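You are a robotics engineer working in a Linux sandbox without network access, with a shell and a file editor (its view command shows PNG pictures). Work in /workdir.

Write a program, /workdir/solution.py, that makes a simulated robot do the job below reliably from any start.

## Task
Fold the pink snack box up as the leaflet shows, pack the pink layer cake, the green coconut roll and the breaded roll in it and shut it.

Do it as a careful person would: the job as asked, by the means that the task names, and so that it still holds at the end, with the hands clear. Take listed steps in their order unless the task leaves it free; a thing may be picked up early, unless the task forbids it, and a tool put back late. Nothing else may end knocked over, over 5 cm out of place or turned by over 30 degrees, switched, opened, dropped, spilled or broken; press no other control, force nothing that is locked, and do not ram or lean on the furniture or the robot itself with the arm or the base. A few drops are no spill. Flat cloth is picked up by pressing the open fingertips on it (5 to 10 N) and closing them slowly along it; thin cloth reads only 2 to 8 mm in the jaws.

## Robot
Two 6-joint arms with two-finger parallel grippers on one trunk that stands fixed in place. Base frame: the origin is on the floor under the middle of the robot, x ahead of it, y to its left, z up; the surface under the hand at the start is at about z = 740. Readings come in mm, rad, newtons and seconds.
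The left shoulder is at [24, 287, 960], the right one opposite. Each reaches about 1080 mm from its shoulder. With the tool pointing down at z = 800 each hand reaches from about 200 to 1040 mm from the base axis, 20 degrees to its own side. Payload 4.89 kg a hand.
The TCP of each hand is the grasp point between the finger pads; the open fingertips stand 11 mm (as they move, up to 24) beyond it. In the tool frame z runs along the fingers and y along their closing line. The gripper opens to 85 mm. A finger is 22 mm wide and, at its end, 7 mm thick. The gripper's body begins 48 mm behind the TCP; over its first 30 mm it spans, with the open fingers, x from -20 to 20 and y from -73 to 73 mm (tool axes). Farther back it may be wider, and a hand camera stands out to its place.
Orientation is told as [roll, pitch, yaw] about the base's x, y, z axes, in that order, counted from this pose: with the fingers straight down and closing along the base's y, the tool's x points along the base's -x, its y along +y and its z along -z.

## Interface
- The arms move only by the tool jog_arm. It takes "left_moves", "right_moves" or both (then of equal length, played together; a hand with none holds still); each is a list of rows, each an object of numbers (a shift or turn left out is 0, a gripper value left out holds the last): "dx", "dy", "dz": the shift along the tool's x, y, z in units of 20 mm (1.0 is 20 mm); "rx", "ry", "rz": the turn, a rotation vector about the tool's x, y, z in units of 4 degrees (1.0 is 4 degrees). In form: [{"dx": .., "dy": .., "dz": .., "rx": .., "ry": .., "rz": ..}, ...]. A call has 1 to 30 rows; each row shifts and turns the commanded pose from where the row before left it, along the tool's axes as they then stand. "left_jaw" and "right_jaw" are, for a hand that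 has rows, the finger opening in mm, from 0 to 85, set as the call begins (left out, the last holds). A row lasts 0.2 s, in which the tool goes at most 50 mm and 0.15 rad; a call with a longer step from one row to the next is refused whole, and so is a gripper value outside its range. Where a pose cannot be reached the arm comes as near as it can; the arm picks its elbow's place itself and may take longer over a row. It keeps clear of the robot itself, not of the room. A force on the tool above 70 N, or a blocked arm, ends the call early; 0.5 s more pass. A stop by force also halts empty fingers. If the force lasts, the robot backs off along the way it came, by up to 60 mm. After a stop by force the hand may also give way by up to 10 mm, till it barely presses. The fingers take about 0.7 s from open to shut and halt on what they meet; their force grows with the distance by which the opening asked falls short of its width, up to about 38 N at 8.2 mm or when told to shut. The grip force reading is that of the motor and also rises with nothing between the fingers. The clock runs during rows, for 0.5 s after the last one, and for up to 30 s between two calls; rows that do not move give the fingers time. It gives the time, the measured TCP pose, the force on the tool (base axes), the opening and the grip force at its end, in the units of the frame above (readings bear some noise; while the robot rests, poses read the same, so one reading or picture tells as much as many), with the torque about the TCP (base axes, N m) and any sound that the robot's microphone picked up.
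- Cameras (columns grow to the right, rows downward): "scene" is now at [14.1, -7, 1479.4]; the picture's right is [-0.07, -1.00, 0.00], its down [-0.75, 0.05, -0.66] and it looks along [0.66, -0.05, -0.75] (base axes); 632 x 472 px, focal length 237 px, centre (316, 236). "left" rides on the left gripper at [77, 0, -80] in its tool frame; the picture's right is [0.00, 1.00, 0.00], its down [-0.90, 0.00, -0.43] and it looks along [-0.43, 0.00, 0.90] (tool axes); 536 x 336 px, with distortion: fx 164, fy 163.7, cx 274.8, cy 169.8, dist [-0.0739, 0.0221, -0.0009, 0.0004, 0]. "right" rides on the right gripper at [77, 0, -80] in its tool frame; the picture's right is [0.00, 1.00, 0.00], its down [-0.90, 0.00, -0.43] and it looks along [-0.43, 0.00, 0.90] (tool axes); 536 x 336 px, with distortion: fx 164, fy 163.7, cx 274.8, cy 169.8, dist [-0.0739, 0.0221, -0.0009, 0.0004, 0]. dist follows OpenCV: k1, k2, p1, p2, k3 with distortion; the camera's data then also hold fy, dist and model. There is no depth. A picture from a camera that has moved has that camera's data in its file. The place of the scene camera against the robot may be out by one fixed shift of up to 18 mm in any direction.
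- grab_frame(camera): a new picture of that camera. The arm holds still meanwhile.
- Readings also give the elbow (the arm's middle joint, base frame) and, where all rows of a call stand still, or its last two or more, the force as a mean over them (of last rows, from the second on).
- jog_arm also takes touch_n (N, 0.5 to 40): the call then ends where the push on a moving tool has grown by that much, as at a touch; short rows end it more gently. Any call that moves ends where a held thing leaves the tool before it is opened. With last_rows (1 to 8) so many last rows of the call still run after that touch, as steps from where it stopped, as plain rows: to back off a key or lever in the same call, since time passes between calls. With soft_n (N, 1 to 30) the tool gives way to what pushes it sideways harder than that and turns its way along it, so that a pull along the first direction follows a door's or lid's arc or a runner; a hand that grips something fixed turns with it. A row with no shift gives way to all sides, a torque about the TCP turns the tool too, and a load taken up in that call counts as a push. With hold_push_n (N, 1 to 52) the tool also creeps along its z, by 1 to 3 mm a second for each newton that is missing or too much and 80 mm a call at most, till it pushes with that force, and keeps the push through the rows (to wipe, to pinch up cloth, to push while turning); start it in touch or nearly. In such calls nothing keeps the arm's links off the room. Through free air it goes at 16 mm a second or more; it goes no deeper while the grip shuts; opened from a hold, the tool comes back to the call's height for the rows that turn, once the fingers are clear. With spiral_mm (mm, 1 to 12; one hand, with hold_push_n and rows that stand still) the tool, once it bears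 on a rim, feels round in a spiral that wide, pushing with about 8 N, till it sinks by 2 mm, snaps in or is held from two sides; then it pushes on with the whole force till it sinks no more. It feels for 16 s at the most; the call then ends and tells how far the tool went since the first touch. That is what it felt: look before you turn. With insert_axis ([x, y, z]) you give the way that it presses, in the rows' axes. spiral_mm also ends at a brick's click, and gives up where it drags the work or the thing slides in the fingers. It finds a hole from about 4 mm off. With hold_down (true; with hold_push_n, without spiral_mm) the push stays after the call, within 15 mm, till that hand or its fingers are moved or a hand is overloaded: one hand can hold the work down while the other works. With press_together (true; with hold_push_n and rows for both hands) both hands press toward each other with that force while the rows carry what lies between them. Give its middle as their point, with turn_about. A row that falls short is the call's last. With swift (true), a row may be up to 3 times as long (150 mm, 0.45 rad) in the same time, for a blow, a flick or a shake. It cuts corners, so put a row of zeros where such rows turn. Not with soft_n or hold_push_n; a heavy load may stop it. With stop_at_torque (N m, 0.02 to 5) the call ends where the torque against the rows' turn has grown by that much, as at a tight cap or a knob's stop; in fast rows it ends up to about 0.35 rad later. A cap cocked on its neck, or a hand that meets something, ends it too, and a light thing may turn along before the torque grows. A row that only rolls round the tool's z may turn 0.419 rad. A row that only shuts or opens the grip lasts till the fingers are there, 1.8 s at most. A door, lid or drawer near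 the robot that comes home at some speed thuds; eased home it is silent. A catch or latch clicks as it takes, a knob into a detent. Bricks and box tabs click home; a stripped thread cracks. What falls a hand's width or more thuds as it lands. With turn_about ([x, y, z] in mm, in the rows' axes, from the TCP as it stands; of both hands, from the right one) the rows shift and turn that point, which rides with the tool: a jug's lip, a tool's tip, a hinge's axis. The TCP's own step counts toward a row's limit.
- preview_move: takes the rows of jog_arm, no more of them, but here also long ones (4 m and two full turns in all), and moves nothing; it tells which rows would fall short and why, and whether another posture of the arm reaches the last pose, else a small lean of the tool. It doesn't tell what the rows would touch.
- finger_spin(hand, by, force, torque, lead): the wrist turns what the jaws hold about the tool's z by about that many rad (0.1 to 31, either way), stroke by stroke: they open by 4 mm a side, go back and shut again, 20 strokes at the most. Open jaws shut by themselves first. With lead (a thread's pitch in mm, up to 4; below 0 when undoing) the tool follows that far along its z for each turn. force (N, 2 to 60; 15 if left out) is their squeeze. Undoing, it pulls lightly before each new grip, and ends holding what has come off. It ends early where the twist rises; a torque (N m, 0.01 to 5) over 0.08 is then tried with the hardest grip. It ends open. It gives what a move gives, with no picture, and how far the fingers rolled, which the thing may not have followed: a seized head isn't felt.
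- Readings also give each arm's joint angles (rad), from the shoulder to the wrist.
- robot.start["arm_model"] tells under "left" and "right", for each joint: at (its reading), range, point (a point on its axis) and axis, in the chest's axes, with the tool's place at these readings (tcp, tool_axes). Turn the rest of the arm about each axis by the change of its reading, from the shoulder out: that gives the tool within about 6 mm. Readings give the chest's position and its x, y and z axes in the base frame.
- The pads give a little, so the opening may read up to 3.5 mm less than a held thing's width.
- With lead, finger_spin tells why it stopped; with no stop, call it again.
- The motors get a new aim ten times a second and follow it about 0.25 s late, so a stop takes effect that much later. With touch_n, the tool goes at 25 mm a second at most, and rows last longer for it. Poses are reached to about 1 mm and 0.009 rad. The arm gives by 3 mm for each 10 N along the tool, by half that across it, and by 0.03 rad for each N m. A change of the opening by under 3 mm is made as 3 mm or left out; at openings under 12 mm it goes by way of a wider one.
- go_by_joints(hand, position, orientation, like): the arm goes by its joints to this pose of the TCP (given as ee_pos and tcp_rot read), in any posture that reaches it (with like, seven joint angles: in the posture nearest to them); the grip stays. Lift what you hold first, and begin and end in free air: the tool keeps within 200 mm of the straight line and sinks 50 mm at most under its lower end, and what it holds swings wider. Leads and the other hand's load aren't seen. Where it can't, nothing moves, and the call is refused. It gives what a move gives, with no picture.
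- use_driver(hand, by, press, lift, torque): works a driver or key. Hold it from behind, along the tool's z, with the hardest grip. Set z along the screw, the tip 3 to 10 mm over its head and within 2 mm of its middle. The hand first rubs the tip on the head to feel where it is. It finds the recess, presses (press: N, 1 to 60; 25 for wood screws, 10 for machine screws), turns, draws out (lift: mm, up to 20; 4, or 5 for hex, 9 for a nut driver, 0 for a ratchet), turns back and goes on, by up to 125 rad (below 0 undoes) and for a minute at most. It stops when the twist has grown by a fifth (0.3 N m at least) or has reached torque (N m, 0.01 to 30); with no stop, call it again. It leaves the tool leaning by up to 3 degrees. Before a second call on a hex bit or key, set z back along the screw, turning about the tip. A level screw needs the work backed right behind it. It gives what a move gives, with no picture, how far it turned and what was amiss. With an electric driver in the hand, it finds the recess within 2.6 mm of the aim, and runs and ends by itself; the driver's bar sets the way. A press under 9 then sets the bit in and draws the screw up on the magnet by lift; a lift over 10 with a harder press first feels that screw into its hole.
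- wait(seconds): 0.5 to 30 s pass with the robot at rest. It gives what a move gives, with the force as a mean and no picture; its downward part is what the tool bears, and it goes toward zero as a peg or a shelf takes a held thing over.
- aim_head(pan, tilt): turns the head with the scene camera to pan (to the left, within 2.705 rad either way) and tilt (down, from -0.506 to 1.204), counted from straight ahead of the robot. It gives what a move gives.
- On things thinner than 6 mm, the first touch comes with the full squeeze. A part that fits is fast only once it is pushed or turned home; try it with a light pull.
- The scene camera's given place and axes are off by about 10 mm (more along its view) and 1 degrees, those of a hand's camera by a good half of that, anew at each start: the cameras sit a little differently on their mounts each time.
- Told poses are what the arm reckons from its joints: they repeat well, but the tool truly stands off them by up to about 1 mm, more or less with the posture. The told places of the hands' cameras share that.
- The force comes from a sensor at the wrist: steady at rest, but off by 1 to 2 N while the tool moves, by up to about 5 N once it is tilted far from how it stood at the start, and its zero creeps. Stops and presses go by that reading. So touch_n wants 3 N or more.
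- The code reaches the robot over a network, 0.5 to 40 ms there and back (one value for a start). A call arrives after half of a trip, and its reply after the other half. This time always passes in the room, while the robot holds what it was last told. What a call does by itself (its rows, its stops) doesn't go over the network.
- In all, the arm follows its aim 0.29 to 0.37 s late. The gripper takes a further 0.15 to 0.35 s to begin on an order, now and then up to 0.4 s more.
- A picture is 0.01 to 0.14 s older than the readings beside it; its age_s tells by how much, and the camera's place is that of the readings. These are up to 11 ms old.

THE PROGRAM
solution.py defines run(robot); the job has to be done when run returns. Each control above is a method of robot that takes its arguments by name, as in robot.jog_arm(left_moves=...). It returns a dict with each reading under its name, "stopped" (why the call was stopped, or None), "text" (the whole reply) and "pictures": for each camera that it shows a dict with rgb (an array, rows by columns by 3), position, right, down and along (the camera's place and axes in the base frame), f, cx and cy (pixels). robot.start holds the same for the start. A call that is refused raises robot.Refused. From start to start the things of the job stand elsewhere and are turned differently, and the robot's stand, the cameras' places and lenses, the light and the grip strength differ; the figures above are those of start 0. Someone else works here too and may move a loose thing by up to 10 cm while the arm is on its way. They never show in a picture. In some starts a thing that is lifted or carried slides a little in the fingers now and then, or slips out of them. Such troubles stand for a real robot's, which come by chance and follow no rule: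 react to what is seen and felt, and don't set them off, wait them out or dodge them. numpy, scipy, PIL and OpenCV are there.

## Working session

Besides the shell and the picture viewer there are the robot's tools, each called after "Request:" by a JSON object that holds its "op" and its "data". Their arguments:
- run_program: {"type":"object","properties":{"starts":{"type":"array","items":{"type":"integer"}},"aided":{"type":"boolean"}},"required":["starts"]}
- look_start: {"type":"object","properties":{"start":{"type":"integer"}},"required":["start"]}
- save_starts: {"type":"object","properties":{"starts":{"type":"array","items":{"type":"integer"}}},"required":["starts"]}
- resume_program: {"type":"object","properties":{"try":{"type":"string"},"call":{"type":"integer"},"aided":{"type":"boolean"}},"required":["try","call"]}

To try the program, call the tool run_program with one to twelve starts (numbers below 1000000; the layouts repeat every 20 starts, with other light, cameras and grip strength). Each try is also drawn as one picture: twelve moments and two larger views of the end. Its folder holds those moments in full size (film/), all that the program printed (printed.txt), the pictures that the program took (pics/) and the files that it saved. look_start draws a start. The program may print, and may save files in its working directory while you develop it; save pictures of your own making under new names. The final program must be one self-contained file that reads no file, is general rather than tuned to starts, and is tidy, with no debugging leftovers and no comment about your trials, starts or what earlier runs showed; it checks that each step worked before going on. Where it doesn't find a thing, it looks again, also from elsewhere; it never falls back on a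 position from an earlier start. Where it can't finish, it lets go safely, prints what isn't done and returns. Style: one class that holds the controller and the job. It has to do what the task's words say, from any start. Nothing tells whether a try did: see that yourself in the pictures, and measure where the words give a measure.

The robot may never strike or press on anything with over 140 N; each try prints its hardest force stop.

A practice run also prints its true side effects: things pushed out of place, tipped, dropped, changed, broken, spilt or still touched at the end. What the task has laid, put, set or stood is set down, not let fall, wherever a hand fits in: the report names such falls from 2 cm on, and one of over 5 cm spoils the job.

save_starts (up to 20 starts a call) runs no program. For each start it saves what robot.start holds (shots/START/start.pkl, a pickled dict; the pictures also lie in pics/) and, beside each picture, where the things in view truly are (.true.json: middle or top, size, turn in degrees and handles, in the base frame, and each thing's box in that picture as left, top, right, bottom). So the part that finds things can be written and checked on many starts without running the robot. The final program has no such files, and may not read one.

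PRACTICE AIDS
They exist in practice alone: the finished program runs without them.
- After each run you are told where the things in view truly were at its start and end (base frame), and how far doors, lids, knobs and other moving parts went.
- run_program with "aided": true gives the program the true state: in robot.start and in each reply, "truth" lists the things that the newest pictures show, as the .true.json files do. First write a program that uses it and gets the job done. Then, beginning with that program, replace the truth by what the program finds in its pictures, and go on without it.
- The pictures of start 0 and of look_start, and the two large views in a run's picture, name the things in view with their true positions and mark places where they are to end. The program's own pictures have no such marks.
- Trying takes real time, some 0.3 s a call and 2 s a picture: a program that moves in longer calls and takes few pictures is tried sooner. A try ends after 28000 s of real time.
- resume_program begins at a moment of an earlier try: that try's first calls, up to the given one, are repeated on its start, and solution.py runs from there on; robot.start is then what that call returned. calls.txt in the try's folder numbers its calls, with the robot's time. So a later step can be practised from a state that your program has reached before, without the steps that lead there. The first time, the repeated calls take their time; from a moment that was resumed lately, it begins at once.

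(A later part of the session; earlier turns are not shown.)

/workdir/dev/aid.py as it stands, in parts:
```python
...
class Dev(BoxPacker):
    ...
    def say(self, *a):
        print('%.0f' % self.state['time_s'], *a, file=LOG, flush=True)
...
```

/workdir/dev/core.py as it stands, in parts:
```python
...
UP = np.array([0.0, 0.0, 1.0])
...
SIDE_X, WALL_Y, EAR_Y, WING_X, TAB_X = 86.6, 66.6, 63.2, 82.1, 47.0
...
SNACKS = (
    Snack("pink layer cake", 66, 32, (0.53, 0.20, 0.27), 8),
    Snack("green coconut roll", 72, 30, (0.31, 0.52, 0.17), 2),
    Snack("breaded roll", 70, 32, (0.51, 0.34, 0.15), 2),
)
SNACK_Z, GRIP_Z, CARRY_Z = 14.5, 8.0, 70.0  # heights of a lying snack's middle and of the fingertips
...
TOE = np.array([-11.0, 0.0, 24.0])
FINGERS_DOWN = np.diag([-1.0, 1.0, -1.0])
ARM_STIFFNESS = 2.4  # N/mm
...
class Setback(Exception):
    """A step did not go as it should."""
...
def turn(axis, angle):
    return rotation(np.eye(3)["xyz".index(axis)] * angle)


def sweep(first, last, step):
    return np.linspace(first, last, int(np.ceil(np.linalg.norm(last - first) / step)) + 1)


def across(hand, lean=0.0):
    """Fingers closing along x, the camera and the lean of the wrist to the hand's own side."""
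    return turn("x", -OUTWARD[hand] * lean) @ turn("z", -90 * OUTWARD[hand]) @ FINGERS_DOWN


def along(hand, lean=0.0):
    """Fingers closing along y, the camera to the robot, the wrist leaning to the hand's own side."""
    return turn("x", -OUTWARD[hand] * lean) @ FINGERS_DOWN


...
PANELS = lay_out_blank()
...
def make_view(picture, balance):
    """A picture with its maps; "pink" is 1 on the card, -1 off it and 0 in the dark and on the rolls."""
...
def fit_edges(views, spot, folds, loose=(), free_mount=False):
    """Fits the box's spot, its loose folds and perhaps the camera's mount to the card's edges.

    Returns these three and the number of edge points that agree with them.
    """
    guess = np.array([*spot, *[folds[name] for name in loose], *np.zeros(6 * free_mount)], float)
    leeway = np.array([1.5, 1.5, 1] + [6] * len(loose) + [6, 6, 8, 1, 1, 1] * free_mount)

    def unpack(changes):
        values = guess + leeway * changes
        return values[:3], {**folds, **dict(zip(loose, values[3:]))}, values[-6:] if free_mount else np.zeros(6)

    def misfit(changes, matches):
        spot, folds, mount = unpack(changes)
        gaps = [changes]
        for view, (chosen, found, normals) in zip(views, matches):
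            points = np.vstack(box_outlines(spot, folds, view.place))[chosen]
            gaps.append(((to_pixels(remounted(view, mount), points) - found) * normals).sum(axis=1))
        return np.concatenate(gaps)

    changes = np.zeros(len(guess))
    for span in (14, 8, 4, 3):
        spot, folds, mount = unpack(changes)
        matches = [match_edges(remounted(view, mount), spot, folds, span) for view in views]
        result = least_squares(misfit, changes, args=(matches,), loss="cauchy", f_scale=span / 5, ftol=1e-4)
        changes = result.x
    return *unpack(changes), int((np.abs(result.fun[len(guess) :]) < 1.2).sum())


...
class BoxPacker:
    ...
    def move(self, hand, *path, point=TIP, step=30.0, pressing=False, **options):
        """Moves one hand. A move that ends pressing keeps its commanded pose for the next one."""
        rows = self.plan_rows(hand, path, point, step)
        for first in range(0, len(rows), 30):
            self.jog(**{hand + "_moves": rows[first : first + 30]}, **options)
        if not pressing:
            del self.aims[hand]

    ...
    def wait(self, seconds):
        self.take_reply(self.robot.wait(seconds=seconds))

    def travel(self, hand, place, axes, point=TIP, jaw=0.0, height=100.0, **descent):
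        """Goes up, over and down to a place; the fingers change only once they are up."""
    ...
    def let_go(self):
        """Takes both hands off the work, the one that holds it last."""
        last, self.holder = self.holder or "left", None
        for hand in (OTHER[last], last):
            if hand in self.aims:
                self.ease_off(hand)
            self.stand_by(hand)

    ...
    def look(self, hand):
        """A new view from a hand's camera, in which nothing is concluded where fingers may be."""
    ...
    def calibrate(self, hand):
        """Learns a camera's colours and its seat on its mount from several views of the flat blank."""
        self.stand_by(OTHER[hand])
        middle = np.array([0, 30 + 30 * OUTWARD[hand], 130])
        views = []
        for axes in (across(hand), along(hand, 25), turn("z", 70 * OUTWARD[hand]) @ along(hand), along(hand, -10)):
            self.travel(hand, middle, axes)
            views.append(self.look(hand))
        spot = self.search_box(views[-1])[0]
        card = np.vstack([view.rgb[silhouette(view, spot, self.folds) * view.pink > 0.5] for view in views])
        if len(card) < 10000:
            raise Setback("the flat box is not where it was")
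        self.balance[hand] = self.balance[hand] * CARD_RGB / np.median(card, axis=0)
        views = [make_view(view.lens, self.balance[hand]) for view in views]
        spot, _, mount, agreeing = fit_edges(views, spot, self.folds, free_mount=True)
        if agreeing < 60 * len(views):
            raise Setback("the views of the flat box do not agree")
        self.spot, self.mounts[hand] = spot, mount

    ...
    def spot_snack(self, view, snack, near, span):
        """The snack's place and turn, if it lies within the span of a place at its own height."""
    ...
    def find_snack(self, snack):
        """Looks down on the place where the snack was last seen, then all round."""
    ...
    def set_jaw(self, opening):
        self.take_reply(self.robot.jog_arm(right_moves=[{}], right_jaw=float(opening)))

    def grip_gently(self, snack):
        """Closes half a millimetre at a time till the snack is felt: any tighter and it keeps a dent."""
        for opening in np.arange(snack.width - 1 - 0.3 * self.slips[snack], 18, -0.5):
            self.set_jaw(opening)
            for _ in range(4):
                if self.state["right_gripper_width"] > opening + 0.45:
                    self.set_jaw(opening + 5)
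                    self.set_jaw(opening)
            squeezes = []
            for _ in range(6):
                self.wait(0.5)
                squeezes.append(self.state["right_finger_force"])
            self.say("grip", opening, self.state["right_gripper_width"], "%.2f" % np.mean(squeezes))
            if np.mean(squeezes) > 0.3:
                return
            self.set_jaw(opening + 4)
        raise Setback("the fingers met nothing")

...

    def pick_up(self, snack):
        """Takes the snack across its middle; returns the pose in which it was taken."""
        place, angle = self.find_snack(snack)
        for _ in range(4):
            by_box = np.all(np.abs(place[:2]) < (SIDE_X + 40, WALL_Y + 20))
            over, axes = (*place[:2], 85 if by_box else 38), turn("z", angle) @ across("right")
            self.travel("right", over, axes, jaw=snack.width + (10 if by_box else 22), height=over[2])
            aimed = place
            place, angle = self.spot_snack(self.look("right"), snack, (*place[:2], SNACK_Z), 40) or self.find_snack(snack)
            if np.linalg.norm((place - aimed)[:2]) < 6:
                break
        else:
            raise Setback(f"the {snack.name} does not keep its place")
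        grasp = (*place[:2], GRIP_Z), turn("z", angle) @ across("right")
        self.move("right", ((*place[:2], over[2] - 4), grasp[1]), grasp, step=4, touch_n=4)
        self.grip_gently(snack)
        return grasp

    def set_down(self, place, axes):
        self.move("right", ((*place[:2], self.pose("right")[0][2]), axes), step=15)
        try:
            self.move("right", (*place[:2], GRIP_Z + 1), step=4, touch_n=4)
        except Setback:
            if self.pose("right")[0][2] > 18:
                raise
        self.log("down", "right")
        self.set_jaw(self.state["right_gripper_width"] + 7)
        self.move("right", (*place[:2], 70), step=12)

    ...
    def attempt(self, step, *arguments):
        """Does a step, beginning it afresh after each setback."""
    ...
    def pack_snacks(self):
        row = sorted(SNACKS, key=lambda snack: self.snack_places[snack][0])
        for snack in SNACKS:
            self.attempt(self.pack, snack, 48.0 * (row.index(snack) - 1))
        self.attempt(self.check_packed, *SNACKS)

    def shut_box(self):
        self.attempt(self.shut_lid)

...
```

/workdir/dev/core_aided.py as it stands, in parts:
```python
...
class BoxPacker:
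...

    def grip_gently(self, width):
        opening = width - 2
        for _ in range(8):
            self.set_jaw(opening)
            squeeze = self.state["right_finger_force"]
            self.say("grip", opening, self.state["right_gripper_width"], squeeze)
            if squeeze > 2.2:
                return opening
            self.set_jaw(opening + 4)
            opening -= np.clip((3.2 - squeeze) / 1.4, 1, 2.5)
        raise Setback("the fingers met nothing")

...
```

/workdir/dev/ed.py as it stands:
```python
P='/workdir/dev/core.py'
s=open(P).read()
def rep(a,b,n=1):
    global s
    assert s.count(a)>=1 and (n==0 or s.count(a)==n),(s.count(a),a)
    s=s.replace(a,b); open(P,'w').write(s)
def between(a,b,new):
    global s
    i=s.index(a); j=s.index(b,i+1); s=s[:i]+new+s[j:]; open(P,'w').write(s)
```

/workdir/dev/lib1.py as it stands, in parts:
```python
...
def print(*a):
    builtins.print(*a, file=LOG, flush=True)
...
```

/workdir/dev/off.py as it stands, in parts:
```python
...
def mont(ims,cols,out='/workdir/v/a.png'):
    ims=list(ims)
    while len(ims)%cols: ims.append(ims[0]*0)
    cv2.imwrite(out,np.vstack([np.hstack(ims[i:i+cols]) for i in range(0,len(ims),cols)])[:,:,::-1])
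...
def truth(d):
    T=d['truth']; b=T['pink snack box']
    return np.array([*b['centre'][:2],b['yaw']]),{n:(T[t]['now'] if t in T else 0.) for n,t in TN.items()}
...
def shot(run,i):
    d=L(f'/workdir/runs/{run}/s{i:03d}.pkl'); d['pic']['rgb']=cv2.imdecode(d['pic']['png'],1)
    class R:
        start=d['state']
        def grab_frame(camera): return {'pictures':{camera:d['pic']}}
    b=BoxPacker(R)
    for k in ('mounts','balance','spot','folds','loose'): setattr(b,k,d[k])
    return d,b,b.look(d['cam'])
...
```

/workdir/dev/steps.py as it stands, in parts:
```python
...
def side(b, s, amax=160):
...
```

```bash
cd /workdir/dev; python3 - <<'E'
from ed import *
rep('''    Returns these three and the number of edge points that agree with them.''','''    Returns these three and the number of edge points that agree with them in the worst view.''')
rep('''    return *unpack(changes), int((np.abs(result.fun[len(guess) :]) < 1.2).sum())
''','''    gaps = np.split(result.fun[len(guess) :], np.cumsum([len(chosen) for chosen, _, _ in matches[:-1]]).astype(int))
    return *unpack(changes), min(np.sum(np.abs(gap) < 1.2) for gap in gaps)
''')
rep("agreeing < 60 * len(views)","agreeing < 70")
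between("    def grip_gently(self, snack):","            self.set_jaw(opening)\n",'''    def grip_gently(self, width):
        """Closes half a millimetre at a time till the snack is felt: any tighter and it keeps a dent."""
        for opening in width - np.arange(1, 8, 0.5):
''')
between("    def pick_up(self, snack):","    def set_down(",'''    def room_beside(self, snack, place, angle):
        """How far the other snacks lie from its two long sides, where the fingers are to go."""
        view, room = self.look("right"), np.array([40.0, 40.0])
        for other in SNACKS:
            found = other != snack and self.spot_snack(view, other, (*place[:2], SNACK_Z), 110)
            if found:
                end = turn("z", found[1]) @ (0, other.length / 2, 0)
                for x, y, _ in (sweep(found[0] - end, found[0] + end, 3) - place) @ turn("z", angle):
                    if abs(y) < 14:
                        room[int(x > 0)] = min(room[int(x > 0)], abs(x) - (snack.width + other.width) / 2)
        return room

    def draw_aside(self, snack, place, angle, distance):
        """Takes the snack by its ends and slides it sideways."""
        grasp, turned = np.array([*place[:2], GRIP_Z - 2]), turn("z", angle)
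        self.travel("right", grasp + 30 * UP, turned @ along("right"), jaw=snack.length + 13, touch_n=4)
        self.move("right", grasp, step=4, touch_n=4)
        self.grip_gently(snack.length)
        self.move("right", grasp + turned @ (distance, 0, 1), step=3)
        self.set_jaw(snack.length + 8)

    def pick_up(self, snack):
        """Takes the snack across its middle; returns the pose in which it was taken."""
        for _ in range(5):
            seen, angle = self.find_snack(snack)
            room = self.room_beside(snack, seen, angle)
            self.say("room", room)
            by_box = np.all(np.abs(seen[:2]) < (SIDE_X + 40, WALL_Y + 20))
            if room.min() < 12 + self.setbacks and not by_box:
                self.draw_aside(snack, seen, angle, np.clip((room[1] - room[0]) / 2, -18, 18))
                continue
            play = np.clip((room - 8) / 2, 2, 5 if by_box else 11)  # between the snack and each finger
            height = 85 if by_box else 38
            axes = turn("z", angle) @ across("right")
            self.travel("right", (*seen[:2], height), axes, jaw=snack.width + play.sum(), height=height)
            found = self.spot_snack(self.look("right"), snack, (*seen[:2], SNACK_Z), 40)
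            if found and np.linalg.norm(found[0] - seen) < 6:
                break
        else:
            raise Setback(f"the {snack.name} does not lie ready to be taken")
        place = found[0] + turn("z", angle) @ ((play[1] - play[0]) / 2, 0, 0)
        grasp = (*place[:2], GRIP_Z), turn("z", found[1]) @ across("right")
        self.move("right", ((*place[:2], height - 4), grasp[1]), grasp, step=4, touch_n=4)
        self.grip_gently(snack.width - 0.3 * self.slips[snack])
        return grasp

''')
E
cat > /tmp/c.py <<'E'
import sys,re; sys.path.insert(0,'/workdir/dev')
from off import *
for run in ['062_start%d'%s for s in (101,102,104,106,107,109,110)]+['059_start3','059_start5']:
    out=[]
    for ids in ((2,3,4,5),(7,8,9,10)):
        d2,_,_=shot(run,12)
        ds=[shot(run,i)[0] for i in ids]
        vs=[make_view(d['pic'],d2['balance'][d['cam']]) for d in ds]
        ts,tf=truth(ds[-1]); f=dict.fromkeys(PANELS,0.)
        s,_,m,n=fit_edges(vs,ts+(3,3,0),f,free_mount=True)
        out.append((n,s-ts))
    print(run,out)
E
python3 /tmp/c.py
```

```text
062_start101 [(np.int64(185), array([-0.6,  0.4,  0. ])), (np.int64(191), array([-0.2,  0. ,  0.3]))]
062_start102 [(np.int64(172), array([-0. , -0.7,  0.2])), (np.int64(176), array([ 0. , -0.9,  0.3]))]
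062_start104 [(np.int64(181), array([-1.1, -0.6,  0. ])), (np.int64(206), array([ 0.4, -0.6,  0.3]))]
062_start106 [(np.int64(177), array([ 0.3, -0.3, -0.4])), (np.int64(209), array([ 1. , -0.3, -0.7]))]
062_start107 [(np.int64(190), array([ 0.3, -0.8, -0.1])), (np.int64(190), array([ 0.2, -1. ,  0. ]))]
062_start109 [(np.int64(195), array([ 0.4, -0.1,  0.4])), (np.int64(210), array([-0.5,  0.3,  0.3]))]
062_start110 [(np.int64(187), array([ 0.6, -0.8, -0.3])), (np.int64(177), array([-0.2,  0. , -0.4]))]
059_start3 [(np.int64(164), array([-0. ,  1.3,  0.6])), (np.int64(193), array([-1.2,  0.3,  0.5]))]
059_start5 [(np.int64(177), array([ 0.2, -1. , -0.3])), (np.int64(195), array([ 0.4, -0.8, -0.3]))]
```

```bash
cd /workdir/dev; python3 - <<'E'
from ed import *
rep("agreeing < 70","agreeing < 90")
E
cd ..; dev/rs 062_start109 310 <<'E'
b.pack_snacks()
b.shut_box()
E
```

```text
(no output)
```

Request:
{"op": "resume_program", "data": {"try": "062_start109", "call": 310, "aided": true}}

```text
start 109: the program crashed; ended at 744 s after 62 calls; force stops 0; side effects: kue dadar is still touched; picture: runs/063_start109/film.png
truly, at the start (base frame, mm): pink snack box middle [652.0, 59.0, 741.0], turned 8.0 degrees; pink layer cake middle [561.0, -241.0, 754.0], turned -92.0 degrees; pink snack box inside top [652.0, 61.0, 743.0], turned 8.0 degrees; green coconut roll middle [636.0, -238.0, 755.0], turned -88.0 degrees; breaded roll middle [711.0, -236.0, 755.0], turned -84.0 degrees; pink snack box back wall middle [639.0, 150.0, 741.0], turned to -0.0 degrees (shut 90.0, open 0.0); pink snack box left side middle [542.0, 43.0, 741.0], turned to -0.0 degrees (shut 90.0, open 0.0); pink snack box front wall middle [665.0, -32.0, 741.0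], turned to -0.0 degrees (shut 90.0, open 0.0); pink snack box left back ear middle [528.0, 133.0, 741.0], turned to 0.0 degrees (shut 90.0, open 0.0); pink snack box right side middle [763.0, 75.0, 741.0], turned to -0.0 degrees (shut 90.0, open 0.0); pink snack box right back ear middle [749.0, 165.0, 741.0], turned to 0.0 degrees (shut 90.0, open 0.0); pink snack box wall top middle [669.0, -60.0, 741.0], turned to -0.0 degrees (shut 90.0, open 0.0); pink snack box lid middle [626.0, 235.0, 741.0], turned to -0.0 degrees (shut 90.0, open 0.0); pink snack box left front ear middle [555.0, -49.0, 741.0], turned to -0.0 degrees (shut 90.0, open 0.0); pink snack box right front ear middle [776.0, -16.0, 741.0], turned to -0.0 degrees (shut 90.0, open 0.0); pink snack box inner wall middle [674.0, -88.0, 741.0], turned to -0.0 degrees (shut 90.0, open 0.0)
truly, at the end (base frame, mm): pink snack box middle [600.0, 37.0, 742.0], turned 1.0 degrees; pink layer cake middle [591.0, -247.0, 754.0], turned -93.0 degrees; pink snack box inside top [600.0, 39.0, 743.0], turned 1.0 degrees; green coconut roll middle [636.0, -238.0, 755.0], turned -88.0 degrees; breaded roll middle [711.0, -236.0, 755.0], turned -84.0 degrees; steel cake dish middle [636.0, -238.0, 744.0], turned -88.0 degrees; pink snack box lid flap middle [598.0, 174.0, 906.0], turned to 61.4 degrees (shut 90.0, open 0.0); pink snack box lid middle [598.0, 163.0, 833.0], turned to 23.0 degrees (shut 90.0, open 0.0); pink snack box front wall middle [601.0, -30.0, 767.0], turned to 89.5 degrees (shut 90.0, open 0.0); pink snack box wall top middle [600.0, -26.0, 791.0], turned to 93.5 degrees (shut 90.0, open 0.0); pink snack box right lid wing middle [679.0, 149.0, 843.0], turned to 94.8 degrees (shut 90.0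, open 0.0); pink snack box left lid wing middle [517.0, 146.0, 843.0], turned to 93.1 degrees (shut 90.0, open 0.0); pink snack box left front ear middle [543.0, -27.0, 767.0], turned to 89.6 degrees (shut 90.0, open 0.0); pink snack box inner wall middle [600.0, -22.0, 766.0], turned to 85.7 degrees (shut 90.0, open 0.0); pink snack box right front ear middle [658.0, -25.0, 767.0], turned to 89.6 degrees (shut 90.0, open 0.0); square bamboo tray middle [638.0, -480.0, 751.0], turned -90.0 degrees
truly, parts that move: pink snack box back wall turns from 90 (shut) to 0 (open) degrees: -0 at the start, -0 to 86.7 on the way, 44.3 at the end; pink snack box left side turns from 90 (shut) to 0 (open) degrees: -0 at the start, -0.1 to 150.6 on the way, 89.9 at the end; pink snack box front wall turns from 90 (shut) to 0 (open) degrees: -0 at the start, -0 to 90.6 on the way, 89.5 at the end; pink snack box left back ear turns from 90 (shut) to 0 (open) degrees: 0 at the start, -44.1 to 161.7 on the way, 94.7 at the end; pink snack box right side turns from 90 (shut) to 0 (open) degrees: -0 at the start, -0 to 147.1 on the way, 89.8 at the end; pink snack box right back ear turns from 90 (shut) to 0 (open) degrees: 0 at the start, -29.2 to 162.1 on the way, 94.9 at the end; pink snack box wall top turns from 90 (shut) to 0 (open) degrees: -0 at the start, -0 to 98 on the way, 93.5 at the end; pink snack box lid turns from 90 (shut) to 0 (open) degrees: -0 at the start, -0 to 43.8 on the way, 23 at the end
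Traceback (most recent call last):
  File "solution.py", line 1136, in run
    b.pack_snacks()
    ~~~~~~~~~~~~~^^
  File "solution.py", line 1023, in pack_snacks
    self.attempt(self.pack, snack, 48.0 * (row.index(snack) - 1))
    ~~~~~~~~~~~~^^^^^^^^^^^^^^^^^^^^^^^^^^^^^^^^^^^^^^^^^^^^^^^^^
  File "solution.py", line 1088, in attempt
    return super().attempt(step, *a)
           ~~~~~~~~~~~~~~~^^^^^^^^^^
  File "solution.py", line 1004, in attempt
    raise setback
  File "solution.py", line 1000, in attempt
    return step(*arguments)
  File "solution.py", line 943, in pack
    grasp = self.pick_up(snack)
  File "solution.py", line 893, in pick_up
    self.move("right", ((*place[:2], height - 4), grasp[1]), grasp, step=4, touch_n=4)
    ~~~~~~~~~^^^^^^^^^^^^^^^^^^^^^^^^^^^^^^^^^^^^^^^^^^^^^^^^^^^^^^^^^^^^^^^^^^^^^^^^^
  File "solution.py", line 362, in move
    self.jog(**{hand + "_moves": rows[first : first + 30]}, **options)
    ~~~~~~~~^^^^^^^^^^^^^^^^^^^^^^^^^^^^^^^^^^^^^^^^^^^^^^^^^^^^^^^^^^
  File "solution.py", line 356, in jog
    raise Setback(trouble)
<run_path>.Setback: stopped in row 9 (right hand): the force on the tool changed by as much as was asked; the commanded pose now lies on the row's line, as far along as the tool got
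```

```bash
cd /workdir; dev/pr 1 130
```

```text
/workdir/runs/063_start109
657 == pack pink layer cake -48.0 call 310
659 fit 1 r err -1,-1.1,-0.2
661 snack 2 pink -42,-277,-1 true -42,-276,14,-3 c0.97
661 snack 3 green 35,-275,-1 true 33,-274,15,1 c0.57
661 snack 3 bread none true 108,-273,15,5 c0.13
661 room [40. 40.]
666 snack 4 pink -12,-281,-4 true -12,-283,14,-4 c0.86
669 snack 5 pink -12,-283,-4 true -12,-283,14,-4 c1.03
669 snack 6 green 35,-275,-1 true 33,-274,15,1 c0.58
669 snack 6 bread 98,-242,32 true 108,-273,15,5 c0.40
669 room [40. 15.3]
674 snack 7 pink -12,-281,-4 true -12,-283,14,-4 c0.90
677 TEXT ["stopped in row 9 (right hand): the force on the tool changed by as much as was asked; the commanded pose now lies on th
677 SETBACK pack stopped in row 9 (right hand): the force on the tool changed by as much as was asked; the commanded pose now lies
682 fit 8 r err -1,-1.2,-0.3
685 snack 9 pink -12,-283,-4 true -11,-283,14,-4 c1.11
685 snack 10 green 35,-275,2 true 34,-274,15,1 c0.55
685 snack 10 bread 98,-243,32 true 109,-273,15,5 c0.37
685 room [40. 15.3]
690 snack 11 pink -12,-281,-4 true -11,-283,14,-4 c0.96
692 TEXT ["stopped in row 9 (right hand): the force on the tool changed by as much as was asked; the commanded pose now lies on th
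692 SETBACK pack stopped in row 9 (right hand): the force on the tool changed by as much as was asked; the commanded pose now lies
698 fit 12 r err -0.8,-0.3,0.2
700 snack 13 pink -15,-283,-4 true -14,-283,14,-4 c0.94
700 snack 14 green 32,-275,-1 true 31,-275,15,1 c0.56
700 snack 14 bread 95,-242,32 true 106,-275,15,5 c0.38
700 room [40. 15.3]
705 snack 15 pink -15,-282,-4 true -14,-283,14,-4 c0.94
708 TEXT ["stopped in row 9 (right hand): the force on the tool changed by as much as was asked; the commanded pose now lies on th
708 SETBACK pack stopped in row 9 (right hand): the force on the tool changed by as much as was asked; the commanded pose now lies
713 fit 16 r err -0.7,-0.3,-0.4
716 snack 17 pink -12,-283,-4 true -11,-284,14,-4 c1.09
718 snack 18 pink -12,-283,-4 true -11,-284,14,-4 c1.03
718 snack 19 green 37,-275,2 true 34,-275,15,1 c0.58
718 snack 19 bread 98,-242,32 true 109,-274,15,5 c0.39
718 room [40. 16.8]
723 snack 20 pink -12,-282,-4 true -11,-284,14,-4 c0.93
726 TEXT ["stopped in row 9 (right hand): the force on the tool changed by as much as was asked; the commanded pose now lies on th
726 SETBACK pack stopped in row 9 (right hand): the force on the tool changed by as much as was asked; the commanded pose now lies
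731 fit 21 r err -1,-0.7,-0.5
734 snack 22 pink -11,-283,-4 true -11,-283,14,-4 c1.11
736 snack 23 pink -11,-283,-4 true -11,-283,14,-4 c1.05
736 snack 24 green 37,-275,-1 true 35,-275,15,1 c0.52
736 snack 24 bread 99,-242,32 true 110,-273,15,5 c0.35
736 room [40. 16.7]
741 snack 25 pink -11,-282,-4 true -11,-283,14,-4 c1.00
744 TEXT ["stopped in row 9 (right hand): the force on the tool changed by as much as was asked; the commanded pose now lies on th
744 SETBACK pack stopped in row 9 (right hand): the force on the tool changed by as much as was asked; the commanded pose now lies
```

```bash
cd /workdir; sed 's/l \[.*\] r /r /' runs/063_start109/all.txt | cut -c1-150 | head -16; python3 - <<'E'
import sys; sys.path.insert(0,'/workdir/dev')
from off import *
ims=[]
for i in (6,7):
    d,b,v=shot('063_start109',i); ims.append(cv2.resize(np.clip(v.rgb,0,255).astype(np.uint8)[60:336,130:420],None,fx=2.5,fy=2.5,interpolation=cv2.INTER_CUBIC))
mont(ims,2)
E
```

```text
311 658.6 r [  0.1 -69.1 124.7] e[ 0.1  0.9 -0.3] f[0.1 0.1 0.2] 0.0 28.4
313 661.3 r [ -41.5 -215.6  123.8] e[-0.7 -0.4 -1.2] f[ 0.2  1.1 -0.2] 50.5 0.1
316 666.2 r [ -42.6 -276.2   38.2] e[-0.3  0.5  0.2] f[1.  1.2 0.6] 54.5 0.0
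318 667.9 r [ -42.3 -276.5  124.6] e[ 0.2 -0.3 -0.4] f[ 0.4  1.2 -0.3] 54.5 0.0
319 669.3 r [ -12.2 -220.6  124.4] e[ 0.1  0.6 -0.6] f[-0.1  1.1 -0.6] 50.5 0.0
322 674.0 r [ -12.3 -282.6   38.6] e[-0.1  0.1  0.6] f[ 0.9  1.2 -0.1] 47.2 0.1
324 676.8 r [ -15.8 -281.3   17. ] e[ 0.1 -0.3  9. ] f[0.5 1.  0. ] 47.2 0.1
325 678.2 r [ -16.6 -281.2  130.2] e[-0.8  0.   0.2] f[ 0.6  1.1 -0.2] 47.2 0.0
326 679.7 r [  -0.  -170.1  129.9] e[-0.  -0.1 -0.1] f[ 0.6 -0.  -0.4] 0.0 25.7
327 680.5 r [  -0.  -170.4  130.1] e[0. 0. 0.] f[ 0.8 -0.4 -0.5] 0.0 25.2
328 681.9 r [ -0.3 -69.7 125. ] e[-0.3  0.3  0. ] f[ 0.7 -0.6 -0.7] 0.0 25.6
330 684.6 r [ -12.  -221.1  124.6] e[-0.  -0.  -0.4] f[ 0.5  0.9 -0.4] 50.0 0.0
333 689.6 r [ -11.5 -283.    38. ] e[ 0.5 -0.4  0. ] f[ 0.4  0.7 -0.1] 47.2 0.2
335 692.4 r [ -15.7 -280.5   17. ] e[-0.1  0.4  9. ] f[ 0.5  0.8 -0.6] 47.2 0.0
336 693.8 r [ -15.9 -280.6  129.8] e[-0.2 -0.1 -0.2] f[ 0.3  1.1 -0.7] 47.2 0.1
337 695.2 r [  -0.2 -169.5  129.8] e[-0.2  0.5 -0.2] f[ 0.4  0.3 -0.9] 0.0 28.2
```

View /workdir/v/a.png

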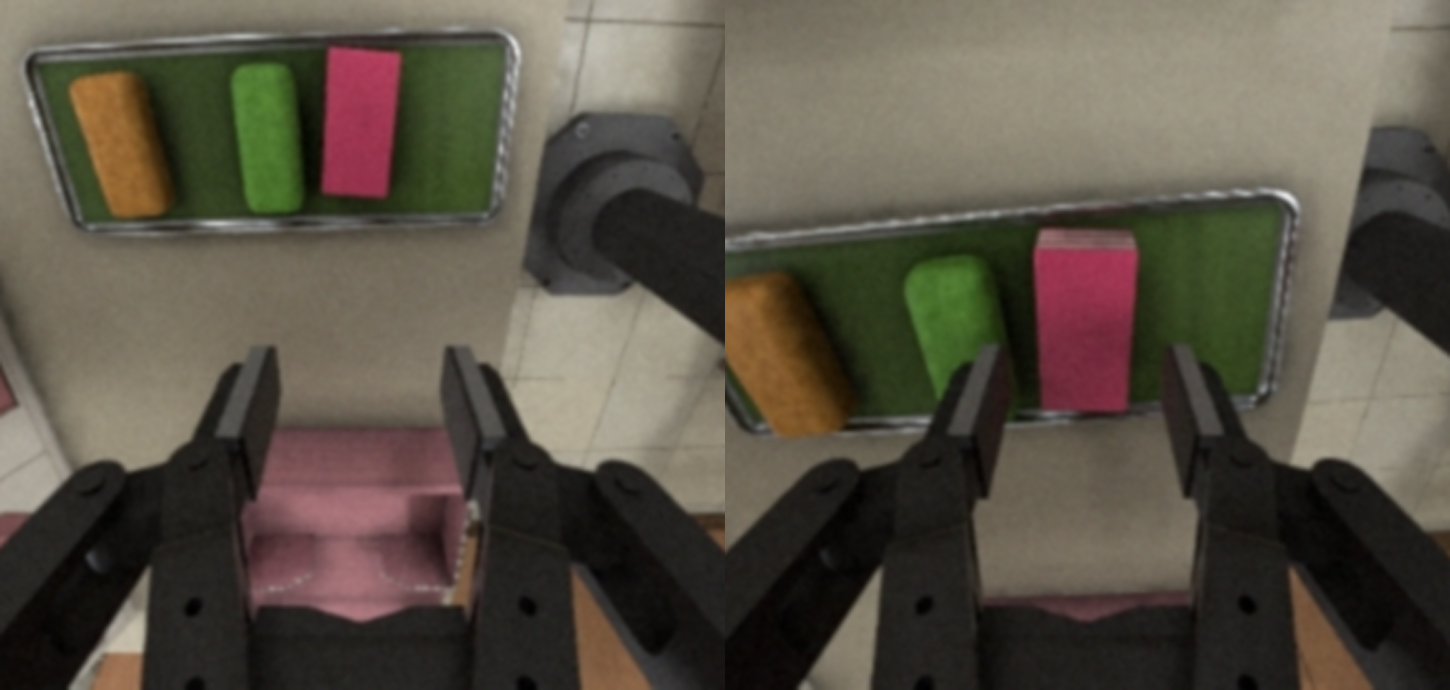

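```bash
cd /workdir/dev; python3 - <<'E'
from ed import *
between("    def draw_aside(self, snack, place, angle, distance):","    def set_down(",'''    def move_aside(self, snack, place, angle, distance):
        """Takes the snack by its ends and sets it down a little to one side."""
        grasp, turned = np.array([*place[:2], GRIP_Z - 2]), turn("z", angle)
        goal = grasp + turned @ (distance, 0, 0.5)
        self.travel("right", grasp + 30 * UP, turned @ along("right"), jaw=85)
        self.move("right", grasp, step=4, touch_n=4)
        self.grip_gently(snack.length)
        self.move("right", grasp + 4 * UP, goal + 4 * UP, goal, step=3)
        self.set_jaw(snack.length + 8)

    def pick_up(self, snack):
        """Takes the snack across its middle; returns the pose in which it was taken."""
        for _ in range(5):
            seen, angle = self.find_snack(snack)
            room = self.room_beside(snack, seen, angle)
            self.say("room", room)
            by_box = np.all(np.abs(seen[:2]) < (SIDE_X + 40, WALL_Y + 20))
            if room.min() < FINGER + 7 and not by_box:
                self.move_aside(snack, seen, angle, np.sign(room[1] - room[0]) * (FINGER + 13 - room.min()))
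                continue
            height, play = (85, 3.5) if by_box else (38, min(room.min() - FINGER, 11))
            axes = turn("z", angle) @ across("right")
            self.travel("right", (*seen[:2], height), axes, jaw=snack.width + 2 * play, height=height)
            found = self.spot_snack(self.look("right"), snack, (*seen[:2], SNACK_Z), 40)
            if found and np.linalg.norm(found[0] - seen) < 6:
                grasp = (*found[0][:2], GRIP_Z), turn("z", found[1]) @ across("right")
                self.move("right", ((*found[0][:2], height - 4), grasp[1]), grasp, step=4, touch_n=4)
                self.grip_gently(snack.width - 0.3 * self.slips[snack])
                return grasp
        raise Setback(f"the {snack.name} does not lie ready to be taken")

''')
rep('''FINGERS_DOWN = np.diag''','''FINGER = 14.0  # the room that a finger takes up beside a snack
FINGERS_DOWN = np.diag''')
E
cd ..; dev/rs 062_start109 310 <<'E'
b.attempt(b.pack, SNACKS[0], -48.)
# crowd the two rolls on purpose
p,a=b.find_snack(SNACKS[2]); b.move_aside(SNACKS[2],p,a,-38)
b.attempt(b.pack, SNACKS[1], 0.)
b.attempt(b.pack, SNACKS[2], 48.)
# take one out of the box and lay it in again
b.attempt(b.pack, SNACKS[1], 0.)
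b.attempt(b.pack, SNACKS[0], -48.)
b.attempt(b.check_packed, *SNACKS)
E
```

```text
(no output)
```

Request:
{"op": "resume_program", "data": {"try": "062_start109", "call": 310, "aided": true}}

```text
start 109: the program ran to its end; ended at 983 s after 220 calls; force stops 0; side effects: none; picture: runs/064_start109/film.png
truly, at the start (base frame, mm): pink snack box middle [652.0, 59.0, 741.0], turned 8.0 degrees; pink layer cake middle [561.0, -241.0, 754.0], turned -92.0 degrees; pink snack box inside top [652.0, 61.0, 743.0], turned 8.0 degrees; green coconut roll middle [636.0, -238.0, 755.0], turned -88.0 degrees; breaded roll middle [711.0, -236.0, 755.0], turned -84.0 degrees; pink snack box back wall middle [639.0, 150.0, 741.0], turned to -0.0 degrees (shut 90.0, open 0.0); pink snack box left side middle [542.0, 43.0, 741.0], turned to -0.0 degrees (shut 90.0, open 0.0); pink snack box front wall middle [665.0, -32.0, 741.0], turned to -0.0 degrees (shut 90.0, open 0.0); pink snack box left back ear middle [528.0, 133.0, 741.0], turned to 0.0 degrees (shut 90.0, open 0.0); pink snack box right side middle [763.0, 75.0, 741.0], turned to -0.0 degrees (shut 90.0, open 0.0); pink snack box right back ear middle [749.0, 165.0, 741.0], turned to 0.0 degrees (shut 90.0, open 0.0); pink snack box wall top middle [669.0, -60.0, 741.0], turned to -0.0 degrees (shut 90.0, open 0.0); pink snack box lid middle [626.0, 235.0, 741.0], turned to -0.0 degrees (shut 90.0, open 0.0); pink snack box left front ear middle [555.0, -49.0, 741.0], turned to -0.0 degrees (shut 90.0, open 0.0); pink snack box right front ear middle [776.0, -16.0, 741.0], turned to -0.0 degrees (shut 90.0, open 0.0); pink snack box inner wall middle [674.0, -88.0, 741.0],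 turned to -0.0 degrees (shut 90.0, open 0.0)
truly, at the end (base frame, mm): pink snack box middle [599.0, 37.0, 741.0], turned 1.0 degrees; pink layer cake middle [549.0, 43.0, 753.0], turned -90.0 degrees; pink snack box inside top [599.0, 39.0, 743.0], turned 1.0 degrees; green coconut roll middle [598.0, 42.0, 754.0], turned -89.0 degrees; breaded roll middle [646.0, 43.0, 754.0], turned -89.0 degrees; pink snack box wall top middle [600.0, -26.0, 791.0], turned to 93.5 degrees (shut 90.0, open 0.0); pink snack box lid middle [597.0, 164.0, 833.0], turned to 22.9 degrees (shut 90.0, open 0.0); pink snack box right back ear middle [657.0, 99.0, 767.0], turned to 94.9 degrees (shut 90.0, open 0.0); pink snack box left back ear middle [539.0, 97.0, 767.0], turned to 94.7 degrees (shut 90.0, open 0.0); pink snack box right lid wing middle [678.0, 149.0, 843.0], turned to 94.8 degrees (shut 90.0, open 0.0); pink snack box back wall middle [598.0, 122.0, 759.0], turned to 43.9 degrees (shut 90.0, open 0.0); pink snack box inner wall middle [600.0, -22.0, 766.0], turned to 85.7 degrees (shut 90.0, open 0.0); pink snack box left lid wing middle [516.0, 147.0, 843.0], turned to 93.1 degrees (shut 90.0, open 0.0); pink snack box lid flap middle [597.0, 176.0, 905.0], turned to 61.4 degrees (shut 90.0, open 0.0); pink snack box front wall middle [600.0, -30.0, 767.0], turned to 89.5 degrees (shut 90.0, open 0.0); pink snack box right side middle [685.0, 38.0, 767.0], turned to 89.8 degrees (shut 90.0, open 0.0)
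truly, parts that move: pink snack box back wall turns from 90 (shut) to 0 (open) degrees: -0 at the start, -0 to 44.3 on the way, 43.9 at the end; pink snack box left side turns from 90 (shut) to 0 (open) degrees: -0 at the start, -0 to 89.9 on the way, 89.8 at the end; pink snack box front wall turns from 90 (shut) to 0 (open) degrees: -0 at the start, -0 to 89.5 on the way, 89.5 at the end; pink snack box left back ear turns from 90 (shut) to 0 (open) degrees: 0 at the start, 0 to 94.7 on the way, 94.7 at the end; pink snack box right side turns from 90 (shut) to 0 (open) degrees: -0 at the start, -0 to 89.8 on the way, 89.8 at the end; pink snack box right back ear turns from 90 (shut) to 0 (open) degrees: 0 at the start, 0 to 94.9 on the way, 94.9 at the end; pink snack box wall top turns from 90 (shut) to 0 (open) degrees: -0 at the start, -0 to 93.5 on the way, 93.5 at the end; pink snack box lid turns from 90 (shut) to 0 (open) degrees: -0 at the start, -0 to 23 on the way, 22.9 at the end
```

```bash
cd /workdir; dev/pr 1 110 | grep -v " fit "
```

```text
/workdir/runs/064_start109
657 == pack pink layer cake -48.0 call 310
661 snack 2 pink -41,-277,-1 true -40,-277,14,-3 c1.01
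661 snack 3 green 36,-275,2 true 35,-275,15,1 c0.58
661 snack 3 bread none true 110,-273,15,5 c0.13
661 room [40. 40.]
666 snack 4 pink -11,-282,-4 true -10,-283,14,-4 c0.79
669 snack 5 pink -11,-283,-4 true -10,-283,14,-4 c1.08
669 snack 6 green 36,-275,2 true 35,-275,15,1 c0.60
669 snack 6 bread 99,-242,32 true 110,-273,15,5 c0.39
669 room [40. 15.3]
692 grip 65.0 65.2 1.18
700 snack 7 pink -23,-282,-4 true -22,-283,14,-4 c0.91
700 snack 8 green 36,-275,2 true 35,-275,15,1 c0.54
700 snack 8 bread 87,-238,50 true 110,-273,15,5 c0.22
700 room [40. 27.1]
705 snack 9 pink -23,-282,-4 true -22,-283,14,-4 c0.94
722 grip 31.0 31.2 0.78
726 between pads 0.57
729 between pads 0.61
729 snack 11 pink -48,4,-1 true -48,4,75,-1 c0.67
735 . down -48.1,7.2,9.7 L -0,-0,-1 R 1,1,1 FW=90 WT=94 IW=86 BW=44 LID=23 FLA=61 FS=90 FBE=95 FWG=95 NS=90 N
740 snack 12 pink -48,9,-1 true -47,8,13,0 c0.82
745 snack 13 bread 109,-272,8 true 109,-273,15,5 c0.89
760 grip 69.0 69.5 0.68
766 == pack green coconut roll 0.0 call 384
772 snack 15 green 34,-275,2 true 34,-274,15,1 c0.61
772 snack 16 pink none true -47,7,13,0 c0.00
772 snack 16 bread 72,-277,8 true 72,-279,15,7 c0.92
772 room [40. 5.1]
794 grip 71.0 71.2 1.07
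803 snack 17 green 13,-275,-1 true 12,-275,15,1 c0.55
803 snack 18 pink none true -47,7,13,0 c0.00
803 snack 18 bread 72,-277,8 true 72,-279,15,7 c0.86
803 room [40. 25.8]
808 snack 19 green 11,-275,-1 true 12,-275,15,1 c0.56
818 grip 29.0 27.5 1.58
822 between pads 0.42
825 between pads 0.40
825 snack 21 green -0,3,-1 true -1,3,76,0 c0.41
831 . down -0.1,6.3,9.3 L -0,-1,-1 R 0,1,-1 NBE=95
836 snack 22 green -2,8,-1 true -0,6,14,0 c0.47
836 == pack breaded roll 48.0 call 432
843 snack 24 bread 73,-277,8 true 73,-279,15,8 c0.89
843 snack 25 pink none true -47,7,13,1 c0.00
843 snack 25 green none true -0,6,14,1 c0.12
843 room [40. 40.]
848 snack 26 bread 71,-276,8 true 73,-279,15,8 c0.88
858 grip 31.0 31.2 0.48
862 between pads 0.55
864 between pads 0.59
864 snack 28 bread 49,1,-1 true 50,2,76,-1 c0.65
870 . down 48.3,7.4,9.0 L -0,-0,-0 R 1,1,1 
875 snack 29 bread 48,8,-1 true 47,6,14,0 c0.74
875 == pack green coconut roll 0.0 call 460
882 snack 31 green -2,6,-1 true -1,6,14,2 c0.47
882 snack 32 pink -48,8,2 true -47,8,13,1 c0.81
882 snack 32 bread 47,8,-1 true 47,7,14,1 c0.75
882 room [14.2 17.5]
888 snack 33 green -2,6,-1 true -1,6,14,2 c0.55
905 grip 29.0 29.2 0.87
908 between pads 0.42
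908 snack 34 green 1,4,-1 true 1,4,76,-1 c0.45
914 . down -0.4,4.3,9.3 L 0,-1,-1 R 0,0,-1 
920 snack 35 green 0,8,-1 true 0,6,14,0 c0.48
920 == pack pink layer cake -48.0 call 490
925 snack 37 pink -51,8,-1 true -49,7,13,-0 c0.81
925 snack 38 green -1,7,-1 true -0,6,14,1 c0.52
925 snack 38 bread 47,8,-1 true 47,7,14,1 c0.83
925 room [40. 19.]
929 snack 39 pink -51,8,2 true -49,7,13,-0 c0.73
935 TEXT ["stopped in row 21 (right hand): the force on the tool changed by as much as was asked; the commande
935 SETBACK pack stopped in row 21 (right hand): the force on the tool changed by as much as was asked; the co
943 snack 41 pink -50,8,2 true -49,7,13,-0 c0.83
943 snack 42 green -0,7,-1 true -1,6,14,1 c0.51
943 snack 42 bread 46,8,-1 true 47,7,14,1 c0.76
943 room [40. 18.5]
948 snack 43 pink -50,8,2 true -49,7,13,-0 c0.87
953 TEXT ["stopped in row 21 (right hand): the force on the tool changed by as much as was asked; the commande
953 SETBACK pack stopped in row 21 (right hand): the force on the tool changed by as much as was asked; the co
961 snack 45 pink -50,8,-1 true -49,8,13,-1 c0.79
961 snack 46 green -1,5,-1 true -0,6,14,0 c0.51
961 snack 46 bread 47,7,-1 true 48,6,14,0 c0.78
961 room [40. 17.5]
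966 snack 47 pink -50,8,-1 true -49,8,13,-1 c0.79
972 TEXT ["stopped in row 20 (right hand): the force on the tool changed by as much as was asked; the commande
972 SETBACK pack stopped in row 20 (right hand): the force on the tool changed by as much as was asked; the co
980 snack 49 pink -50,8,2 true -49,8,13,-0 c0.84
980 == check_packed pink layer cake green coconut roll breaded roll call 528
983 snack 50 pink -51,9,-1 true -49,8,13,-1 c0.80
983 snack 50 green 0,6,-1 true 0,6,14,0 c0.48
983 snack 50 bread 46,8,-1 true 48,7,14,0 c0.73
```

```bash
cd /workdir; awk '$2>806 && $2<824 {print $1,$2,$(NF-1),$NF}' runs/064_start109/all.txt | tr '\n' ';'; echo; awk '$2>703 && $2<724 {print $1,$2,$(NF-1),$NF}' runs/064_start109/all.txt | tr '\n' ';'; echo; grep -h " grip " runs/062*/log.txt | awk '{print $3,$4,$5}' | tr '\n' ';'; grep -il "dent" runs/*/printed.txt runs/*/*.txt 2>/dev/null | head; ls runs/064_start109 | grep -v pkl; grep -n "right_jaw" runs/064_start109/calls.txt | sed -n 22,30p | cut -c1-200
```

```text
411 807.8 53.2 0.0;413 810.7 53.2 0.1;414 812.2 27.5 1.3;415 813.2 27.5 1.7;416 814.2 27.5 1.1;417 815.2 27.5 1.9;418 816.2 27.5 2.0;419 817.2 27.5 1.6;420 818.2 27.5 1.2;421 819.9 27.5 1.3;422 822.3 27.5 1.1;
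342 705.0 54.0 0.1;344 707.7 54.0 0.1;345 708.9 31.5 1.4;346 710.0 36.5 0.0;347 711.2 31.5 1.0;348 712.4 36.5 0.1;349 713.7 32.0 0.8;350 714.9 36.0 0.0;351 716.0 31.2 1.1;352 717.0 31.2 1.2;353 718.0 31.2 0.8;354 719.0 31.2 0.1;355 720.0 31.2 0.6;356 721.0 31.2 0.9;357 722.0 31.2 1.1;358 723.7 31.2 1.0;
31.0 31.1 0.92;29.0 29.0 0.88;31.0 31.1 0.60;31.0 30.8 0.95;29.0 28.1 1.77;31.0 30.8 0.48;31.0 31.2 0.80;29.0 29.3 1.02;31.0 31.2 0.90;31.0 31.2 0.90;29.0 28.0 1.50;31.0 31.6 0.88;31.0 31.4 0.80;29.0 29.1 0.92;31.0 30.7 1.02;all.txt
calls.txt
film
film.png
log.txt
pics
printed.txt
solution.py
```

```bash
cd /workdir; dev/rs 062_start109 310 <<'E'
for s,least in ((SNACKS[2],3.),(SNACKS[0],2.5),(SNACKS[1],2.0)):
    b.pick_up(s)
    for under in np.arange(1.5,least+.1,.5):
        for k in range(3):
            b.set_jaw(s.width+4+8*k); b.set_jaw(s.width-under)
            f=[]
            for _ in range(10):
                b.wait(.5); f.append(b.state['right_finger_force'])
            b.say('T',s.name[:5],under,'%.1f'%(s.width-b.state['right_gripper_width']),'%.2f'%np.mean(f))
    b.set_jaw(s.width+8); b.look('right'); b.say('T',b.seen.get(s.name))
b.let_go()
E
```

```text
(no output)
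```

Request:
{"op": "resume_program", "data": {"try": "062_start109", "call": 310, "aided": true}}

```text
start 109: the program ran to its end; ended at 1059 s after 376 calls; force stops 0; side effects: kue risol broken; picture: runs/065_start109/film.png
truly, at the start (base frame, mm): pink snack box middle [652.0, 59.0, 741.0], turned 8.0 degrees; pink layer cake middle [561.0, -241.0, 754.0], turned -92.0 degrees; pink snack box inside top [652.0, 61.0, 743.0], turned 8.0 degrees; green coconut roll middle [636.0, -238.0, 755.0], turned -88.0 degrees; breaded roll middle [711.0, -236.0, 755.0], turned -84.0 degrees; pink snack box back wall middle [639.0, 150.0, 741.0], turned to -0.0 degrees (shut 90.0, open 0.0); pink snack box left side middle [542.0, 43.0, 741.0], turned to -0.0 degrees (shut 90.0, open 0.0); pink snack box front wall middle [665.0, -32.0, 741.0], turned to -0.0 degrees (shut 90.0, open 0.0); pink snack box left back ear middle [528.0, 133.0, 741.0], turned to 0.0 degrees (shut 90.0, open 0.0); pink snack box right side middle [763.0, 75.0, 741.0], turned to -0.0 degrees (shut 90.0, open 0.0); pink snack box right back ear middle [749.0, 165.0, 741.0], turned to 0.0 degrees (shut 90.0, open 0.0); pink snack box wall top middle [669.0, -60.0, 741.0], turned to -0.0 degrees (shut 90.0, open 0.0); pink snack box lid middle [626.0, 235.0, 741.0], turned to -0.0 degrees (shut 90.0, open 0.0); pink snack box left front ear middle [555.0, -49.0, 741.0], turned to -0.0 degrees (shut 90.0, open 0.0); pink snack box right front ear middle [776.0, -16.0, 741.0], turned to -0.0 degrees (shut 90.0, open 0.0); pink snack box inner wall middle [674.0, -88.0, 741.0], turned to -0.0 degrees (shut 90.0, open 0.0)
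truly, at the end (base frame, mm): pink snack box middle [600.0, 37.0, 742.0], turned 1.0 degrees; pink layer cake middle [560.0, -241.0, 754.0], turned -91.0 degrees; pink snack box inside top [600.0, 39.0, 743.0], turned 1.0 degrees; green coconut roll middle [636.0, -238.0, 755.0], turned -90.0 degrees; breaded roll middle [710.0, -236.0, 755.0], turned -81.0 degrees; pink snack box wall top middle [600.0, -26.0, 791.0], turned to 93.5 degrees (shut 90.0, open 0.0); pink snack box lid flap middle [598.0, 174.0, 906.0], turned to 61.4 degrees (shut 90.0, open 0.0); pink snack box front wall middle [601.0, -30.0, 767.0], turned to 89.5 degrees (shut 90.0, open 0.0); pink snack box inner wall middle [600.0, -22.0, 766.0], turned to 85.7 degrees (shut 90.0, open 0.0); steel cake dish middle [636.0, -238.0, 744.0], turned -88.0 degrees; pink snack box lid middle [598.0, 163.0, 833.0], turned to 23.0 degrees (shut 90.0, open 0.0); pink snack box left lid wing middle [517.0, 146.0, 843.0], turned to 93.1 degrees (shut 90.0, open 0.0); pink snack box right lid wing middle [679.0, 149.0, 843.0], turned to 94.8 degrees (shut 90.0, open 0.0); pink snack box left side middle [513.0, 36.0, 767.0], turned to 89.9 degrees (shut 90.0, open 0.0); pink snack box right side middle [686.0, 38.0, 767.0], turned to 89.8 degrees (shut 90.0, open 0.0); pink snack box back wall middle [599.0, 122.0, 759.0], turned to 44.3 degrees (shut 90.0, open 0.0)
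truly, parts that move: pink snack box back wall turns from 90 (shut) to 0 (open) degrees: -0 at the start, -0 to 44.3 on the way, 44.3 at the end; pink snack box left side turns from 90 (shut) to 0 (open) degrees: -0 at the start, -0 to 89.9 on the way, 89.9 at the end; pink snack box front wall turns from 90 (shut) to 0 (open) degrees: -0 at the start, -0 to 89.5 on the way, 89.5 at the end; pink snack box left back ear turns from 90 (shut) to 0 (open) degrees: 0 at the start, 0 to 94.7 on the way, 94.7 at the end; pink snack box right side turns from 90 (shut) to 0 (open) degrees: -0 at the start, -0 to 89.8 on the way, 89.8 at the end; pink snack box right back ear turns from 90 (shut) to 0 (open) degrees: 0 at the start, 0 to 94.9 on the way, 94.9 at the end; pink snack box wall top turns from 90 (shut) to 0 (open) degrees: -0 at the start, -0 to 93.5 on the way, 93.5 at the end; pink snack box lid turns from 90 (shut) to 0 (open) degrees: -0 at the start, -0 to 23 on the way, 23 at the end
```

```bash
cd /workdir; dev/pr 1 250 | grep -E " T |grip"
```

```text
673 grip 31.0 29.5 1.22
685 T bread 1.5 2.8 1.59
698 T bread 1.5 1.5 1.08
711 T bread 1.5 1.2 1.06
723 T bread 2.0 2.0 1.11
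736 T bread 2.0 2.8 1.71
749 T bread 2.0 2.8 1.84
762 T bread 2.5 2.8 1.50
774 T bread 2.5 2.5 1.50
787 T bread 2.5 2.0 1.11
800 T bread 3.0 2.8 1.55
813 T bread 3.0 2.8 0.09
826 T bread 3.0 2.8 0.04
827 T {'name': 'breaded roll', 'centre': [710, -236, 755.0], 'size': [70, 32, 22.0], 'yaw': -81, 'tilt': 0, 'foot_top_z': [744, 766.0]}
847 grip 31.0 30.8 0.85
860 T pink 1.5 2.8 1.89
872 T pink 1.5 1.5 1.12
884 T pink 1.5 1.2 1.07
897 T pink 2.0 2.0 1.06
909 T pink 2.0 1.5 0.95
922 T pink 2.0 3.2 1.92
934 T pink 2.5 2.8 1.58
947 T pink 2.5 2.5 1.35
960 T pink 2.5 2.0 1.28
961 T {'name': 'pink layer cake', 'centre': [560, -241, 754.0], 'size': [66, 32, 21.0], 'yaw': -91, 'tilt': 0, 'foot_top_z': [744, 765.0]}
978 grip 29.0 29.2 0.73
990 T green 1.5 1.5 0.96
1003 T green 1.5 1.2 0.96
1016 T green 1.5 2.8 1.87
1028 T green 2.0 2.8 1.74
1041 T green 2.0 1.5 1.01
1054 T green 2.0 2.8 1.75
1055 T {'name': 'green coconut roll', 'centre': [636, -238, 755.0], 'size': [72, 30, 22.0], 'yaw': -90, 'tilt': 0, 'foot_top_z': [744, 766.0]}
```

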